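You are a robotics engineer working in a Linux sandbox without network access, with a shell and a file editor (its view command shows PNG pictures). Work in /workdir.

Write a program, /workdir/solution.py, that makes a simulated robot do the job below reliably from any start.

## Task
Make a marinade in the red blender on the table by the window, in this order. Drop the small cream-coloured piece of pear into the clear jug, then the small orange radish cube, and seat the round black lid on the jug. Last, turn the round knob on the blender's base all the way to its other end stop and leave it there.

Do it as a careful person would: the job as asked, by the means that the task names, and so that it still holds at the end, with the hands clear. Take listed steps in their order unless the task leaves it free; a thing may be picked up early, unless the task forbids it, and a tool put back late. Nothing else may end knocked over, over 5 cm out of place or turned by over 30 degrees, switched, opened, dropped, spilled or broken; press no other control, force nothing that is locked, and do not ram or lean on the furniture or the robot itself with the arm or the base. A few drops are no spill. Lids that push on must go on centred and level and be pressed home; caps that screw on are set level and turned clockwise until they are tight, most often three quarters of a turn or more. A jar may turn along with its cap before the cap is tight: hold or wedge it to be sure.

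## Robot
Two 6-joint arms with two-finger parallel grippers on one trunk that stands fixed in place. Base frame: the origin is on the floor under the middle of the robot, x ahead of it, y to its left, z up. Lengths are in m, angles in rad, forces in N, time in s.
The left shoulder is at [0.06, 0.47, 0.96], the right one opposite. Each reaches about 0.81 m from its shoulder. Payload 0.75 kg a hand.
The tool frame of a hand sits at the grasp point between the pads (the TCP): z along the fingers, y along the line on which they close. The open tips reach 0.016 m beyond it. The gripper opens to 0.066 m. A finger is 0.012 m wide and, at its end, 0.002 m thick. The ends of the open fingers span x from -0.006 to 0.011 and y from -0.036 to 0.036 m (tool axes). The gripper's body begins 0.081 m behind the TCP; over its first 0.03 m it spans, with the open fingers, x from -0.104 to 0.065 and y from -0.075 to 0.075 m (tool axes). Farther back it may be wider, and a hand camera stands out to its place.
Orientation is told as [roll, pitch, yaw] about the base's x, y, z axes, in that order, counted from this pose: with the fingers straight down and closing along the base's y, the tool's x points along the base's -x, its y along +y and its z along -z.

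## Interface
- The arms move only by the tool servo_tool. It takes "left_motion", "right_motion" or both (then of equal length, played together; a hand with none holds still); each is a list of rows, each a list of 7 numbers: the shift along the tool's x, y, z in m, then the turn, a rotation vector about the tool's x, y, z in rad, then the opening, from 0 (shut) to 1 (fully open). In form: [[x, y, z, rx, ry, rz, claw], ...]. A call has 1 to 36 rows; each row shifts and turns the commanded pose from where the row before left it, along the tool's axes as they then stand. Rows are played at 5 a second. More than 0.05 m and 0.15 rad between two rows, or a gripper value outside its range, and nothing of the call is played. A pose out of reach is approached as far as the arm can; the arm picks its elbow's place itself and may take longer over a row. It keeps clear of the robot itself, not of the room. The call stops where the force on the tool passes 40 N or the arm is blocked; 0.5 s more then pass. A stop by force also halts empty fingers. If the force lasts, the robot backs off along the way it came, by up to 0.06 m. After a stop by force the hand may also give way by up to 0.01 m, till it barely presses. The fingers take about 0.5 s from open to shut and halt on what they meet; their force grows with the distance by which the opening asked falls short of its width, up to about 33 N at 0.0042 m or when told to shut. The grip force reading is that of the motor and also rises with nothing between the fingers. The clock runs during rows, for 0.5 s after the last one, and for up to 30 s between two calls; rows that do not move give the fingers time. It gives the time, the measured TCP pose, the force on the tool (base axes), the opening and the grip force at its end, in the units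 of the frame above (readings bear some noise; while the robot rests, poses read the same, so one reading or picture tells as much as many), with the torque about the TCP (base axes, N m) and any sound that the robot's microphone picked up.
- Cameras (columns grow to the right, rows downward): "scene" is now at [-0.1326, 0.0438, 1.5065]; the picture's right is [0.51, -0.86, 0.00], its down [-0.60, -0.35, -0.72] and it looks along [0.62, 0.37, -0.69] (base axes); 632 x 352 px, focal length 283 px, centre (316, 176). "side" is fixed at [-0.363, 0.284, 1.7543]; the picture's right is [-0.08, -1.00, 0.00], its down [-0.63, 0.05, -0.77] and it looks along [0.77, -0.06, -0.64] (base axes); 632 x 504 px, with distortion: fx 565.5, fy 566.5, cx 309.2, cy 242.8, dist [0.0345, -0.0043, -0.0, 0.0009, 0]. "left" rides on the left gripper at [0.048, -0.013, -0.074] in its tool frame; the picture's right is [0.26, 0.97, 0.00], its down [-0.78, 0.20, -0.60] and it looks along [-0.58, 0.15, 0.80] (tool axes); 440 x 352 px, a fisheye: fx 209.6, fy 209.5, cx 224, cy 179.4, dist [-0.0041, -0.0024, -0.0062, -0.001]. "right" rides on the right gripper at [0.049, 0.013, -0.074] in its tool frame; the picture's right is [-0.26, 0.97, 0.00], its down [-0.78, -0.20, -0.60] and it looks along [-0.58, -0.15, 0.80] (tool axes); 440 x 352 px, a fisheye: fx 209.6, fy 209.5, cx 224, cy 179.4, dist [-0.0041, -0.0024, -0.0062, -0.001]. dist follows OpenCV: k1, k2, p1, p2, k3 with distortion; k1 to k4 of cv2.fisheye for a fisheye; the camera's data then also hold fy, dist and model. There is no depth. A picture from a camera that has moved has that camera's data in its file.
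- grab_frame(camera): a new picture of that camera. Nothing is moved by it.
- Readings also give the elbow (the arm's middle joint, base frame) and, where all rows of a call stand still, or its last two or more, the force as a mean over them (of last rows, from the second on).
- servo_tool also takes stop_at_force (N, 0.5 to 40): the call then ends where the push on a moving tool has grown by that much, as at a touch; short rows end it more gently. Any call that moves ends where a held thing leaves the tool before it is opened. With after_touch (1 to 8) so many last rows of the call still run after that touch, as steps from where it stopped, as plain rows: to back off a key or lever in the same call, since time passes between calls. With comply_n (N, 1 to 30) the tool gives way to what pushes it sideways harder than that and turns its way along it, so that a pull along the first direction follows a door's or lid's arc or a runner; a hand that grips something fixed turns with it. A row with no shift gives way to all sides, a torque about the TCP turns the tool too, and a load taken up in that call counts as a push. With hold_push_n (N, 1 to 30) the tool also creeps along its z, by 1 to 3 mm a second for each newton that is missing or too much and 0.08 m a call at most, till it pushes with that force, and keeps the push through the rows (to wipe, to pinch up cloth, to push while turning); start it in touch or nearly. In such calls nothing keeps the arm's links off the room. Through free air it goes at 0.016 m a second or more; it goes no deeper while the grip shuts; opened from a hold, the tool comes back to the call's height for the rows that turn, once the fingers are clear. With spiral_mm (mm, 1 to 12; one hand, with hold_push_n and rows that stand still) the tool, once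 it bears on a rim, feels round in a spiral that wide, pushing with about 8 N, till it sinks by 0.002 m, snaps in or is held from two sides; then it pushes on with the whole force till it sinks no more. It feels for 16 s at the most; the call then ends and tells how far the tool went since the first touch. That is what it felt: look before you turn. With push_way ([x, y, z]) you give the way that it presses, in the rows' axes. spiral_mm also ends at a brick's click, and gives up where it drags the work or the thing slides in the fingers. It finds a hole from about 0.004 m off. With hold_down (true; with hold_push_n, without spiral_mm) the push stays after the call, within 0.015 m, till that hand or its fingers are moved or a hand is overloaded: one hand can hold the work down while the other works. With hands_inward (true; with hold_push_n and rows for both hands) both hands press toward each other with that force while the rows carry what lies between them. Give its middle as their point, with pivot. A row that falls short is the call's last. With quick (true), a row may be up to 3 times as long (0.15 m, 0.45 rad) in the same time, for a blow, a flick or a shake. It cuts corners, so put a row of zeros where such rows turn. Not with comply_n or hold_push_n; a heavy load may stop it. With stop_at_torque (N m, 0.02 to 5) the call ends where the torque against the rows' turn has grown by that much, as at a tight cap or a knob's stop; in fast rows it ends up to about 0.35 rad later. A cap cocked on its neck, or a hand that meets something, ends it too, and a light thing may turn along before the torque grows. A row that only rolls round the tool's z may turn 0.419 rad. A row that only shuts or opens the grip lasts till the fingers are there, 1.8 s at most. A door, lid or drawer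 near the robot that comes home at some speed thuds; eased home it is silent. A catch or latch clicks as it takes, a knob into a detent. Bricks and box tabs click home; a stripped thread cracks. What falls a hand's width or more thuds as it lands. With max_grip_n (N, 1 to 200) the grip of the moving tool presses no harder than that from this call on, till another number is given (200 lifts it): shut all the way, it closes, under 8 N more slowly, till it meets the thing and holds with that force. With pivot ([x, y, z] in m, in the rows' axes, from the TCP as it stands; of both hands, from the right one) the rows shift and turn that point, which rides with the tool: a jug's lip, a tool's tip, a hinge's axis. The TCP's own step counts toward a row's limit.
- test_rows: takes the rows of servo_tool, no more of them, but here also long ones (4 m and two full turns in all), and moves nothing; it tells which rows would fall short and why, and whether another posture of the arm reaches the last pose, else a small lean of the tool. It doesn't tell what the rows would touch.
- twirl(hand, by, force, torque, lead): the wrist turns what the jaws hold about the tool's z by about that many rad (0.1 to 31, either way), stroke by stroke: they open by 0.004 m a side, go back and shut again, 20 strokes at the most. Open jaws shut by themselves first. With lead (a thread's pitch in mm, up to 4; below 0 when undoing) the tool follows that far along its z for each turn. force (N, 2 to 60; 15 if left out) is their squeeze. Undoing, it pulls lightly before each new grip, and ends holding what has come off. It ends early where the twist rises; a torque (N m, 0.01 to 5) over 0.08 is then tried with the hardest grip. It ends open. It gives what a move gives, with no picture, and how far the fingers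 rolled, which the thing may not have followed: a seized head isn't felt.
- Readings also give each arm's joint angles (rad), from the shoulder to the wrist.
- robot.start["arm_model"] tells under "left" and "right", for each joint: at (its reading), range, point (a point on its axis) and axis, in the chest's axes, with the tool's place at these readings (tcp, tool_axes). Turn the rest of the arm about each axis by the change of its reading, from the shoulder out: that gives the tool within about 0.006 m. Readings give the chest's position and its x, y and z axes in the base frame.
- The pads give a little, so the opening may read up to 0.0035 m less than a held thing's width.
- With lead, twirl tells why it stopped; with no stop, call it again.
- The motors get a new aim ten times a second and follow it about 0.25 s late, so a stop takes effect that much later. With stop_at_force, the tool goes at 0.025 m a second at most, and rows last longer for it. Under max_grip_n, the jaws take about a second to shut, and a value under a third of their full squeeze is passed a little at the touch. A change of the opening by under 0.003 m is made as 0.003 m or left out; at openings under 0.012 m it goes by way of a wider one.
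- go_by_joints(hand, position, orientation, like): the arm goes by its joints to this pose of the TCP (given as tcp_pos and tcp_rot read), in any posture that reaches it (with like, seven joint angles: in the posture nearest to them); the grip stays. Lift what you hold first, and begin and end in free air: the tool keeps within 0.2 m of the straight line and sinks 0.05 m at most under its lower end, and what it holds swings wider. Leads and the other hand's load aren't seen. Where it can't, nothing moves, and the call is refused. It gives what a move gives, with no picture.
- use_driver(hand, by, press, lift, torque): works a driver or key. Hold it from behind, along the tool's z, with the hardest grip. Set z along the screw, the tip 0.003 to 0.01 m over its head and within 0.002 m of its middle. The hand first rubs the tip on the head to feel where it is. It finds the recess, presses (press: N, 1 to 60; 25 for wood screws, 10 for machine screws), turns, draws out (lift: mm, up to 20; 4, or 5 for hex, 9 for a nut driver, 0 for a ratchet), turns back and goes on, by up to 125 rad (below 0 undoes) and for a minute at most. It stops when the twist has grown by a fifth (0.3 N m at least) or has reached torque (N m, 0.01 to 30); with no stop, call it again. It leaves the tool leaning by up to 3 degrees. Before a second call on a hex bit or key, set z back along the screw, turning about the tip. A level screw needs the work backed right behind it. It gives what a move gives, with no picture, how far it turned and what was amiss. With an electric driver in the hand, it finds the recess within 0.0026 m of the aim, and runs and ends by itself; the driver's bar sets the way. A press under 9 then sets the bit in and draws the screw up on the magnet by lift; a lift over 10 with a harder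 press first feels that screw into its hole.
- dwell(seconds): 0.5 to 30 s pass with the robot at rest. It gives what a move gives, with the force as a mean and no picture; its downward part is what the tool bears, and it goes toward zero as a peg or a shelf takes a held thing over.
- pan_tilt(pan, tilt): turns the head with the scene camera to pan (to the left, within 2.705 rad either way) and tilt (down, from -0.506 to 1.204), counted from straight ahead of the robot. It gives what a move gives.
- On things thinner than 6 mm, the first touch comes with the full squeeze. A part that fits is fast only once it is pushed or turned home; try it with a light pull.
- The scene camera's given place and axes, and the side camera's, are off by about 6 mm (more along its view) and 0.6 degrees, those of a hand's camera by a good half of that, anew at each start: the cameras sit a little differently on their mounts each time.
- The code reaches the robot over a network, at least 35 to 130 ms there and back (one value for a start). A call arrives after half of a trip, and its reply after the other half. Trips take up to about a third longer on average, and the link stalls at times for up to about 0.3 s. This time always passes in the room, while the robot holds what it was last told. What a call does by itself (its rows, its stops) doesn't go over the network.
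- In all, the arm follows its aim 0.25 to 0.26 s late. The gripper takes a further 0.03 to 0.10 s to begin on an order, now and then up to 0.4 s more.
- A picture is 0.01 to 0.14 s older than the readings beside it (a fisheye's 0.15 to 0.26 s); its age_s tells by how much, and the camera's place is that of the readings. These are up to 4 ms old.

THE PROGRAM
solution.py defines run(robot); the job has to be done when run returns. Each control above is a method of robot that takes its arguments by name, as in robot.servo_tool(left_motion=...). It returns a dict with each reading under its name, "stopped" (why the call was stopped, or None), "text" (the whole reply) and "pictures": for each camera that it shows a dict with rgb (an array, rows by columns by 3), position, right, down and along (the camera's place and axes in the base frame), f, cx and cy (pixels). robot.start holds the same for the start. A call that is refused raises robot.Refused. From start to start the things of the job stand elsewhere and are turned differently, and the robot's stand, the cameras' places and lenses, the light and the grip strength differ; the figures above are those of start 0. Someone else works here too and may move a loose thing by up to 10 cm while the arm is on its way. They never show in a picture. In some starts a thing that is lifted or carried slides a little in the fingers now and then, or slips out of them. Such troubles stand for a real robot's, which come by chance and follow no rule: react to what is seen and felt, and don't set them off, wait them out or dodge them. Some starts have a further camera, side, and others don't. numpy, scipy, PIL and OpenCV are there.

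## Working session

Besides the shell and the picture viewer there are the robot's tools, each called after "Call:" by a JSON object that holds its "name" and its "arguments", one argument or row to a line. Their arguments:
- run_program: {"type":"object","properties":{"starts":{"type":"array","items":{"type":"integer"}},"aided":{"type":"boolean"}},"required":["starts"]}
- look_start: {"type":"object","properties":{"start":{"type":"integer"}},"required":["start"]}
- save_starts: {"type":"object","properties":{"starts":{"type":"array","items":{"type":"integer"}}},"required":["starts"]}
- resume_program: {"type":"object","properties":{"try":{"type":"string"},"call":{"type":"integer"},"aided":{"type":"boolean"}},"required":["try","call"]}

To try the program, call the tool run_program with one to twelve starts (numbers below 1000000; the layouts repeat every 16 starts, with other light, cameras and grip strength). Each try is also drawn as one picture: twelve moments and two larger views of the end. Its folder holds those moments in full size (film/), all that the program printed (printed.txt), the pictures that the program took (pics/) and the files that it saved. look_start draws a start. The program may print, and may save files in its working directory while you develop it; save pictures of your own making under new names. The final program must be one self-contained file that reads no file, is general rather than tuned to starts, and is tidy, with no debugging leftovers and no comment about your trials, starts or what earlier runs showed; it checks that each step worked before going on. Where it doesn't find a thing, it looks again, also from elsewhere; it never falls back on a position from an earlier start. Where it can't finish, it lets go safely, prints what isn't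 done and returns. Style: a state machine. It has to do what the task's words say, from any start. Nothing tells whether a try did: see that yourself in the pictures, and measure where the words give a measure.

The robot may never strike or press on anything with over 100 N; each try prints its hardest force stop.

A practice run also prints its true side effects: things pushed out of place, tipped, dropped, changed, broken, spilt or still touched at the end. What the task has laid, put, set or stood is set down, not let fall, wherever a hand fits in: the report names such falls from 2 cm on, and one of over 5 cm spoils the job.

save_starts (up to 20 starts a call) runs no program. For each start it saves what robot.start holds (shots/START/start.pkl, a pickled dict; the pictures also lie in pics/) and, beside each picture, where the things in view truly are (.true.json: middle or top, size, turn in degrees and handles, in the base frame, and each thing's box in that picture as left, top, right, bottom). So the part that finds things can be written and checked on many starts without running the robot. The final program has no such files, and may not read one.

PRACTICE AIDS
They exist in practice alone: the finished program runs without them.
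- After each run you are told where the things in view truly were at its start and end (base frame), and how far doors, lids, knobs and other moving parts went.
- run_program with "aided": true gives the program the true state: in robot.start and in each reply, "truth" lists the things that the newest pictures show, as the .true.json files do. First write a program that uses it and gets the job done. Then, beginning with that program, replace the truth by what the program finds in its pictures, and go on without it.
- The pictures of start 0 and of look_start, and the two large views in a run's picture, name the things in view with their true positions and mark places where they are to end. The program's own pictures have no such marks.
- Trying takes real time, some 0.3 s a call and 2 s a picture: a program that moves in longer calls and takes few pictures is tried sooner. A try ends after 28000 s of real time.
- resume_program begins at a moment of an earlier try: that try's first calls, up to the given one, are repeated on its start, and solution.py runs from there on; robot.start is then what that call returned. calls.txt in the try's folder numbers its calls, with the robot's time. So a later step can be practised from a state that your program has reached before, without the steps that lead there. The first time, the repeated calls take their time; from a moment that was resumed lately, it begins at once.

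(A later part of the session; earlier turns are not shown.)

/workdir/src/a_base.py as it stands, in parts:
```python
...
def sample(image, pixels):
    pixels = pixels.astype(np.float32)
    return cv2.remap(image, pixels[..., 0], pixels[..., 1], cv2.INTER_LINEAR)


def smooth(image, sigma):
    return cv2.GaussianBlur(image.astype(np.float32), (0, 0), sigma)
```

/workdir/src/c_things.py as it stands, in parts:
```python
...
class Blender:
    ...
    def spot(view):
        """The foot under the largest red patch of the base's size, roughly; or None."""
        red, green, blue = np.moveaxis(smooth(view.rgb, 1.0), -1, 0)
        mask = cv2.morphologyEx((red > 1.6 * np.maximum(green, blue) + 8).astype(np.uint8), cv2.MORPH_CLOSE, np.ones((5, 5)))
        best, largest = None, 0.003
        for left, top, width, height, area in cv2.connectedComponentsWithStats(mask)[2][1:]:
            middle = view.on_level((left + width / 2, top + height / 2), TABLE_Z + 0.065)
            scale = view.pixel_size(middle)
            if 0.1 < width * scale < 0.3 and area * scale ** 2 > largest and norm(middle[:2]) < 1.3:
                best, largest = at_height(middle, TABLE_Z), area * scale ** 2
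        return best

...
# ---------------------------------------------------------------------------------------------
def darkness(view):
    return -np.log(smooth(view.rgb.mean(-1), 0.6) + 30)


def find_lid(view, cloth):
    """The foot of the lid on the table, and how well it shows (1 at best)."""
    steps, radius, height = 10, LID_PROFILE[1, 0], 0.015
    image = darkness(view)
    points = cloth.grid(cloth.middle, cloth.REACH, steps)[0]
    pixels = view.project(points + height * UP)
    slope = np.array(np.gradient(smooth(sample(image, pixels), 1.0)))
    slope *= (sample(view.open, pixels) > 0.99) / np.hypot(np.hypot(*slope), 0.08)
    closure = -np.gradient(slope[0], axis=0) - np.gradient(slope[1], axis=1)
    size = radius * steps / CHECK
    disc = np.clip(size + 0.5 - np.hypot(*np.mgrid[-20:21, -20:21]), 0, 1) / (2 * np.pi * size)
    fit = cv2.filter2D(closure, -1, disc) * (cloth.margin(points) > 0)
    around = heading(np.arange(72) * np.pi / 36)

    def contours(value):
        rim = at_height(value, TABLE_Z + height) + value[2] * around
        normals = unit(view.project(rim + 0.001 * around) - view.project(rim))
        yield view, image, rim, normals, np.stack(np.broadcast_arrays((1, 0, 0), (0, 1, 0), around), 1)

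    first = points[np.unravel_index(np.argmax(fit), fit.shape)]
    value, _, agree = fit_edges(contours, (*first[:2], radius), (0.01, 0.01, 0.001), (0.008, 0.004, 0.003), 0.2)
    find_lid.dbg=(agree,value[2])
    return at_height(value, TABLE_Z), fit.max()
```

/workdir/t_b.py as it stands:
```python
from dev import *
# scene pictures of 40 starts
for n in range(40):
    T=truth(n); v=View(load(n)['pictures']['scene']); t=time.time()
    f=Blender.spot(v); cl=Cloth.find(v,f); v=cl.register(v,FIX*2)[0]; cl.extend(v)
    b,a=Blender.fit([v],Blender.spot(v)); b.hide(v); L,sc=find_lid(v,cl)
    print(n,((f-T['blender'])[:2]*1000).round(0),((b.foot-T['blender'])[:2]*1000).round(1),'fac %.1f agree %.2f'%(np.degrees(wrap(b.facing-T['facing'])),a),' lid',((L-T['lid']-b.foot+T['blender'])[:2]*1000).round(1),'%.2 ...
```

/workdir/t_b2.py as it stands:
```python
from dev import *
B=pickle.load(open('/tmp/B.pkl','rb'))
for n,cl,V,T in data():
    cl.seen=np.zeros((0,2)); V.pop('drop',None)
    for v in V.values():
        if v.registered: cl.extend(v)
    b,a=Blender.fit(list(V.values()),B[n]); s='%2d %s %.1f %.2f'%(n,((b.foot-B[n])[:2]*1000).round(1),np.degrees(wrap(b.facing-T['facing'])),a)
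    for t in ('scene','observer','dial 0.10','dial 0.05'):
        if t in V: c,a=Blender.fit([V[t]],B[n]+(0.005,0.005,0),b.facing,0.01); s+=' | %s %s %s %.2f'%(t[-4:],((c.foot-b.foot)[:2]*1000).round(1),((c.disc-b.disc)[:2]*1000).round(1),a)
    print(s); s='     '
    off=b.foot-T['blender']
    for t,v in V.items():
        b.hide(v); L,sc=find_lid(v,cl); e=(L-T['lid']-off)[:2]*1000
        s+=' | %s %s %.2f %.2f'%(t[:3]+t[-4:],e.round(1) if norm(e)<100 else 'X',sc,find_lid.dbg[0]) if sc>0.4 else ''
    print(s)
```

View /workdir/pics/m.jpg

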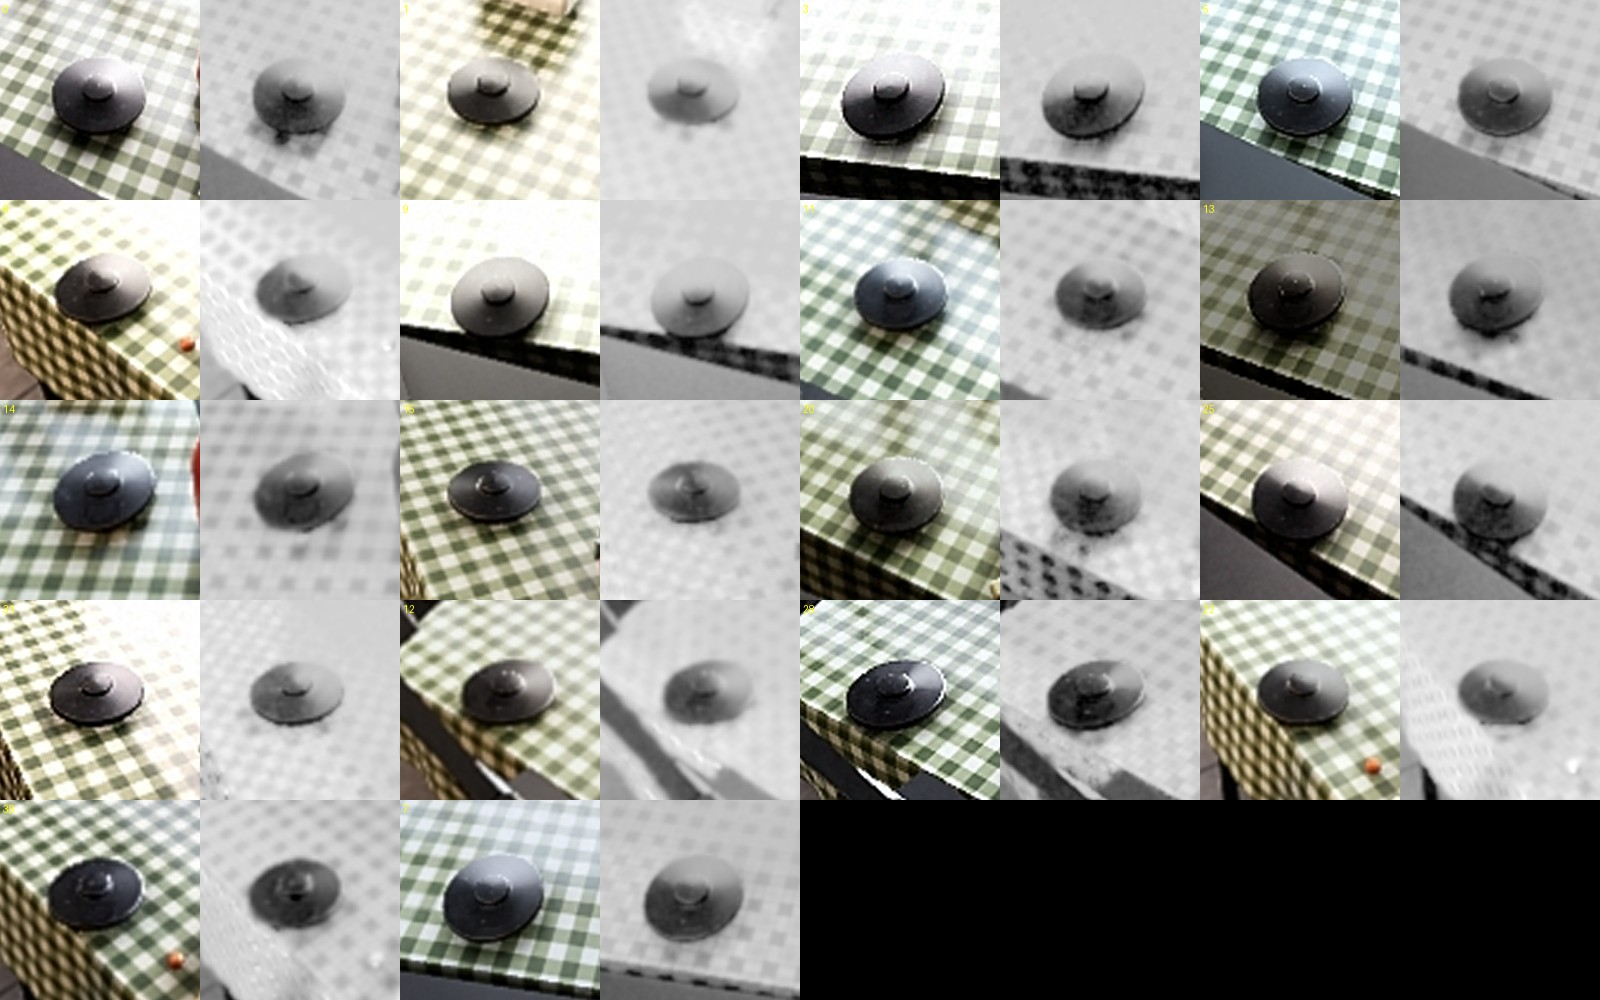

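```bash
cd /workdir && python3 - <<'E'
s=open('src/c_things.py').read()
s=s.replace('''def darkness(view):
    return -np.log(smooth(view.rgb.mean(-1), 0.6) + 30)
''','''def blackness(view):
    """High on black things, and low alike on the white, the green and the shaded parts of the cloth."""
    _, green, blue = np.moveaxis(np.log(smooth(view.rgb, 0.6) + 20), -1, 0)
    return -green - 2.5 * (green - blue)
''').replace("image = darkness(view)","image = blackness(view)")
s=s.replace('''    slope = np.array(np.gradient(smooth(sample(image, pixels), 1.0)))
    slope *= (sample(view.open, pixels) > 0.99) / np.hypot(np.hypot(*slope), 0.08)
''','''    level = sample(image, pixels)
    slope = np.array(np.gradient(smooth(level, 0.7) - 0.7 * smooth(level, 3)))
    slope *= (sample(view.open, pixels) > 0.99) / np.hypot(np.hypot(*slope), 0.05)
''').replace("(0.008, 0.004, 0.003), 0.2)","(0.008, 0.004, 0.003), 0.12)").replace("TABLE_Z + 0.065)","TABLE_Z + 0.042)")
open('src/c_things.py','w').write(s)
E
python3 t_b.py | cut -c1-110 > /tmp/a.txt & python3 t_b2.py | grep '^   ' ; wait; cat /tmp/a.txt
```

```text
      | peahigh [-3.3 -0.8] 0.51 0.36 | radhigh X 0.44 0.09 | lidhigh [-2.5  0.7] 0.76 0.83 | dia0.05 [-16.1 -16.8] 0.41 0.33 | scecene [-0.9 -0.6] 0.65 0.67
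      | peahigh [ 7.5 13.8] 0.66 0.74 | peanear [ 4.2 20. ] 0.53 0.55 | obsrver [ 1.6 -5.8] 0.61 0.42 | lidhigh [3.6 2.2] 0.77 0.84 | dia0.10 [ 8.8 16.5] 0.61 0.83 | scecene [2.8 2.1] 0.78 0.57
      | peanear [-12.1   7. ] 0.43 0.24 | radnear [-18.5   7.1] 0.47 0.29 | obsrver [-3.7  2.3] 0.60 0.47 | lidhigh [1.1 0.4] 0.53 0.86 | lidnear [ 15.7 -72. ] 0.45 0.13 | scecene [-4.3  1.2] 0.81 0.68
      | peahigh [-1.  -2.1] 0.60 0.36 | radhigh [-0.3 -0.9] 0.45 0.43 | obsrver [ 2.1 -1.4] 0.79 0.64 | lidhigh [ 4.9 -2. ] 0.42 0.59 | lidnear X 0.44 0.15 | dia0.05 X 0.49 0.19 | scecene [-0.5 -2.5] 0.66 0.54
      | obsrver [-2.8  7.6] 0.80 0.69 | lidhigh [-0.5 -1.4] 0.88 0.89 | dia0.05 X 0.46 0.24 | scecene [-1.4 -2.2] 0.61 0.75
      | obsrver [-0.3  1.4] 0.92 0.74 | lidhigh [ 1.9 -0.2] 0.80 0.78 | dia0.10 [ 8.2 15.2] 0.46 0.62 | scecene [-0.3 -1.2] 0.73 0.58
      | lidhigh [-0.8  0.4] 0.74 0.81 | dia0.10 [-21.   -5.6] 0.48 0.24 | scecene [-4.8 -1.7] 0.59 0.51
      | lidhigh [ 1.1 -0.2] 0.75 0.87 | lidnear X 0.41 0.23 | dia0.10 [-47.4  -1.3] 0.41 0.26 | dia0.05 [-45.5 -60.4] 0.52 0.17 | scecene [-0.7 -2.2] 0.75 0.81
      | obsrver [-2.2  1.4] 0.83 0.49 | lidhigh [ 0.5 -2. ] 0.81 0.79 | scecene [-2. -3.] 0.57 0.51
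      | peahigh [-70.1   8.4] 0.40 0.16 | peanear [-36.7  -5. ] 0.43 0.20 | lidhigh [0.7 0.2] 0.76 0.75 | dia0.05 [-32.8  -9.9] 0.47 0.23 | scecene [-1.8 -2. ] 0.54 0.49
      | peahigh [-2.6 -2.2] 0.42 0.35 | radhigh X 0.46 0.08 | obsrver [-0.8 -4.6] 0.62 0.47 | lidhigh [0.7 0.7] 0.65 0.88 | dia0.10 [ -5.2 -10. ] 0.49 0.35 | scecene [-2.9 -2.5] 0.66 0.65
      | peanear [ -2.9 -26.4] 0.45 0.35 | obsrver [ 0.5 -0.4] 0.83 0.74 | lidhigh [ 0.2 -0.3] 0.75 0.73 | scecene [-2.  -2.6] 0.61 0.51
      | obsrver [-0.3 -1.8] 0.55 0.43 | lidhigh [-2.4 -0.1] 0.73 0.89 | lidnear [ 9.5 -4.6] 0.40 0.59 | dia0.10 [-7.3 -5.7] 0.46 0.24 | scecene [-3.7 -1.5] 0.67 0.72
      | obsrver [-0.8 -2.3] 0.56 0.44 | lidhigh [ 0.9 -0.8] 0.83 0.90 | dia0.10 [ 11.1 -79.7] 0.47 0.41 | dia0.05 [ 33.9 -85.8] 0.42 0.23 | scecene [-0.  -1.9] 0.73 0.81
      | obsrver [-2.2 -0.6] 0.78 0.51 | lidhigh [ 0.3 -1.1] 0.71 0.86 | dia0.05 X 0.57 0.33 | scecene [-1.6 -1.3] 0.81 0.66
      | peanear X 0.44 0.13 | obsrver [2.7 1.1] 0.70 0.44 | lidhigh [2.1 0.9] 0.71 0.84
0 [-19. -13.] [0.1 2.5] fac 1.2 agree 0.59  lid [-2.7 -1. ] 0.58 [0.6261 0.0725] margins [0.02  0.09  0.104] 0
1 [-13.   7.] [ 5.9 11.8] fac 2.6 agree 0.61  lid [-4.5 -1.2] 0.65 [0.6718 0.0729] margins [0.078 0.068 0.211]
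2 [ 1. -3.] [4.5 4.1] fac 2.3 agree 0.57  lid [-1.5 -1.8] 0.74 [0.8611 0.0734] margins [0.009 0.073 0.2  ] 0.8
3 [-18.   3.] [0.3 6.9] fac 0.6 agree 0.61  lid [-2.5 -2.7] 0.61 [0.5917 0.0727] margins [0.025 0.034 0.061] 0
4 [-27.  -2.] [-6.6  0.7] fac 1.4 agree 0.63  lid [-4.2 -1.5] 0.67 [0.7778 0.0732] margins [0.006 0.028 0.078]
5 [ 14. -12.] [ 2.  -7.7] fac -1.2 agree 0.67  lid [-1.1 -1.4] 0.73 [0.8396 0.073 ] margins [ 0.019 -0.005  0.
6 [-4. -1.] [12.4 -7.4] fac -3.5 agree 0.49  lid [-4.9 -1.4] 0.66 [0.5691 0.0722] margins [0.018 0.033 0.024] 
7 [-15.   1.] [-2.7  6.4] fac -0.4 agree 0.59  lid [-3.1 -2. ] 0.81 [0.714  0.0722] margins [0.028 0.066 0.066
8 [-10. -11.] [-7.8 -2.4] fac -0.3 agree 0.63  lid [-3.5 -1.7] 0.64 [0.6389 0.0728] margins [-0.005  0.041  0.
9 [-15.  -8.] [-1.3 -5.5] fac -1.2 agree 0.61  lid [-2.7 -1.4] 0.37 [0.5264 0.0727] margins [0.036 0.038 0.02 
10 [-20.  -3.] [-2.1  4.3] fac 0.5 agree 0.68  lid [-3.2 -2.4] 0.61 [0.7539 0.0735] margins [0.071 0.111 0.07 
11 [  3. -10.] [ 1.7 -2.4] fac 0.6 agree 0.58  lid [-2.7 -1.1] 0.73 [0.597 0.072] margins [ 0.042 -0.007  0.16
12 [  7. -16.] [ 9.  -9.3] fac -0.8 agree 0.54  lid [1.2 0.1] 0.78 [0.492  0.0722] margins [-0.019 -0.002  0.0
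13 [ -9. -13.] [6.5 5.7] fac 1.0 agree 0.66  lid [-6.4 -1.9] 0.59 [0.5029 0.0724] margins [0.03  0.018 0.078] 
14 [ -8. -15.] [ 7.  -6.8] fac -0.2 agree 0.64  lid [-2.6 -2.8] 0.74 [0.7637 0.072 ] margins [-0.023  0.042  0
15 [10. 12.] [11.2  2.8] fac -2.0 agree 0.50  lid [-7.7  4.5] 0.81 [0.6389 0.0724] margins [0.039 0.029 0.135]
16 [-18.  -5.] [-0.2  6.9] fac 0.4 agree 0.65  lid [-4.  -2.7] 0.57 [0.5217 0.0723] margins [0.02  0.09  0.104
17 [-22.   4.] [5.4 5.3] fac -0.4 agree 0.63  lid [-6.1 -0.5] 0.75 [0.6667 0.0726] margins [0.077 0.066 0.24 ]
18 [-8. -5.] [-1.4 -0.9] fac -0.3 agree 0.64  lid [-3.5 -2.2] 0.54 [0.5161 0.0722] margins [0.013 0.078 0.204]
19 [-22.  -0.] [-4.3  3.7] fac 2.6 agree 0.66  lid [-2.8 -1.1] 0.82 [0.8724 0.0729] margins [0.031 0.038 0.067
20 [-3. -8.] [-1.2  4.1] fac 1.0 agree 0.59  lid [-3.5 -0.4] 0.69 [0.5874 0.0724] margins [0.001 0.023 0.072] 
21 [-21.  -5.] [1.7 0.7] fac -0.7 agree 0.59  lid [-1.6 -1.7] 0.69 [0.7917 0.0738] margins [ 0.019 -0.006  0.0
22 [ -0. -21.] [ 5.2 -3.1] fac -2.5 agree 0.54  lid [-0.3 -1.7] 0.72 [0.7361 0.0728] margins [0.025 0.04  0.03
23 [  1. -12.] [1.8 3.3] fac -0.3 agree 0.57  lid [-2.7 -0.3] 0.70 [0.7265 0.0728] margins [0.025 0.051 0.062]
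24 [ -9. -13.] [7.2 1.8] fac 0.5 agree 0.66  lid [-6.  -2.9] 0.66 [0.6389 0.0727] margins [-0.02   0.04   0.16
25 [ -4. -11.] [-5.2 -2.7] fac -0.2 agree 0.57  lid [-5.2 -2.4] 0.46 [0.5518 0.0723] margins [0.04  0.041 0.02
26 [-2. -5.] [ 9.6 -1.8] fac 0.2 agree 0.64  lid [-0.1  0.2] 0.76 [0.7778 0.0742] margins [0.06  0.099 0.057] 
27 [-12.  -5.] [5.6 2.4] fac 1.1 agree 0.62  lid [-5.3 -3.5] 0.64 [0.7072 0.0726] margins [ 0.038 -0.011  0.16
28 [-6. -8.] [-1.7  1.1] fac 0.5 agree 0.59  lid [-5.3 -4. ] 0.66 [0.5278 0.0722] margins [-0.009  0.006  0.03
29 [-14.  -2.] [1.6 8.5] fac 0.1 agree 0.63  lid [-2.1 -2.8] 0.53 [0.5097 0.0726] margins [0.035 0.024 0.08 ] 
30 [-11. -14.] [12.4 -2.4] fac 1.1 agree 0.62  lid [-2.5 -3.1] 0.61 [0.6019 0.0723] margins [-0.029  0.036  0.
31 [-4. 12.] [5.4 1.7] fac 0.6 agree 0.54  lid [-7.4  2.7] 0.67 [0.6806 0.0728] margins [0.036 0.027 0.132] 0.
32 [-13. -18.] [-6.3 -8.8] fac 0.0 agree 0.61  lid [-5.  -2.1] 0.55 [0.5139 0.0721] margins [0.028 0.098 0.111
33 [-19.  -4.] [-7.6 -4.3] fac 0.2 agree 0.60  lid [-3.8 -0.6] 0.70 [0.5278 0.0725] margins [0.088 0.079 0.25 
34 [-21.   4.] [-6.5 10.1] fac 0.3 agree 0.68  lid [-6.3 -2.1] 0.70 [0.6962 0.0727] margins [0.02  0.083 0.213
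35 [ 1. -4.] [14.4  4.5] fac 0.5 agree 0.62  lid [-2.2 -1. ] 0.68 [0.8565 0.0731] margins [0.012 0.021 0.047] 
36 [ 1. 10.] [1.3 4.3] fac 0.1 agree 0.62  lid [-1.5 -1. ] 0.80 [0.7083 0.0726] margins [-0.002  0.021  0.066]
37 [-18.  -3.] [0.8 3. ] fac -0.2 agree 0.74  lid [-2.6 -3.8] 0.64 [0.7178 0.073 ] margins [ 0.019 -0.005  0.0
38 [-5. -8.] [1.6 5.7] fac -1.9 agree 0.52  lid [-0.2  0.4] 0.91 [0.75  0.072] margins [0.034 0.049 0.041] 0.8
39 [-0. -1.] [-1.5  0.9] fac -0.8 agree 0.59  lid [-2.  -0.7] 0.79 [0.8333 0.0739] margins [0.028 0.056 0.066]
```

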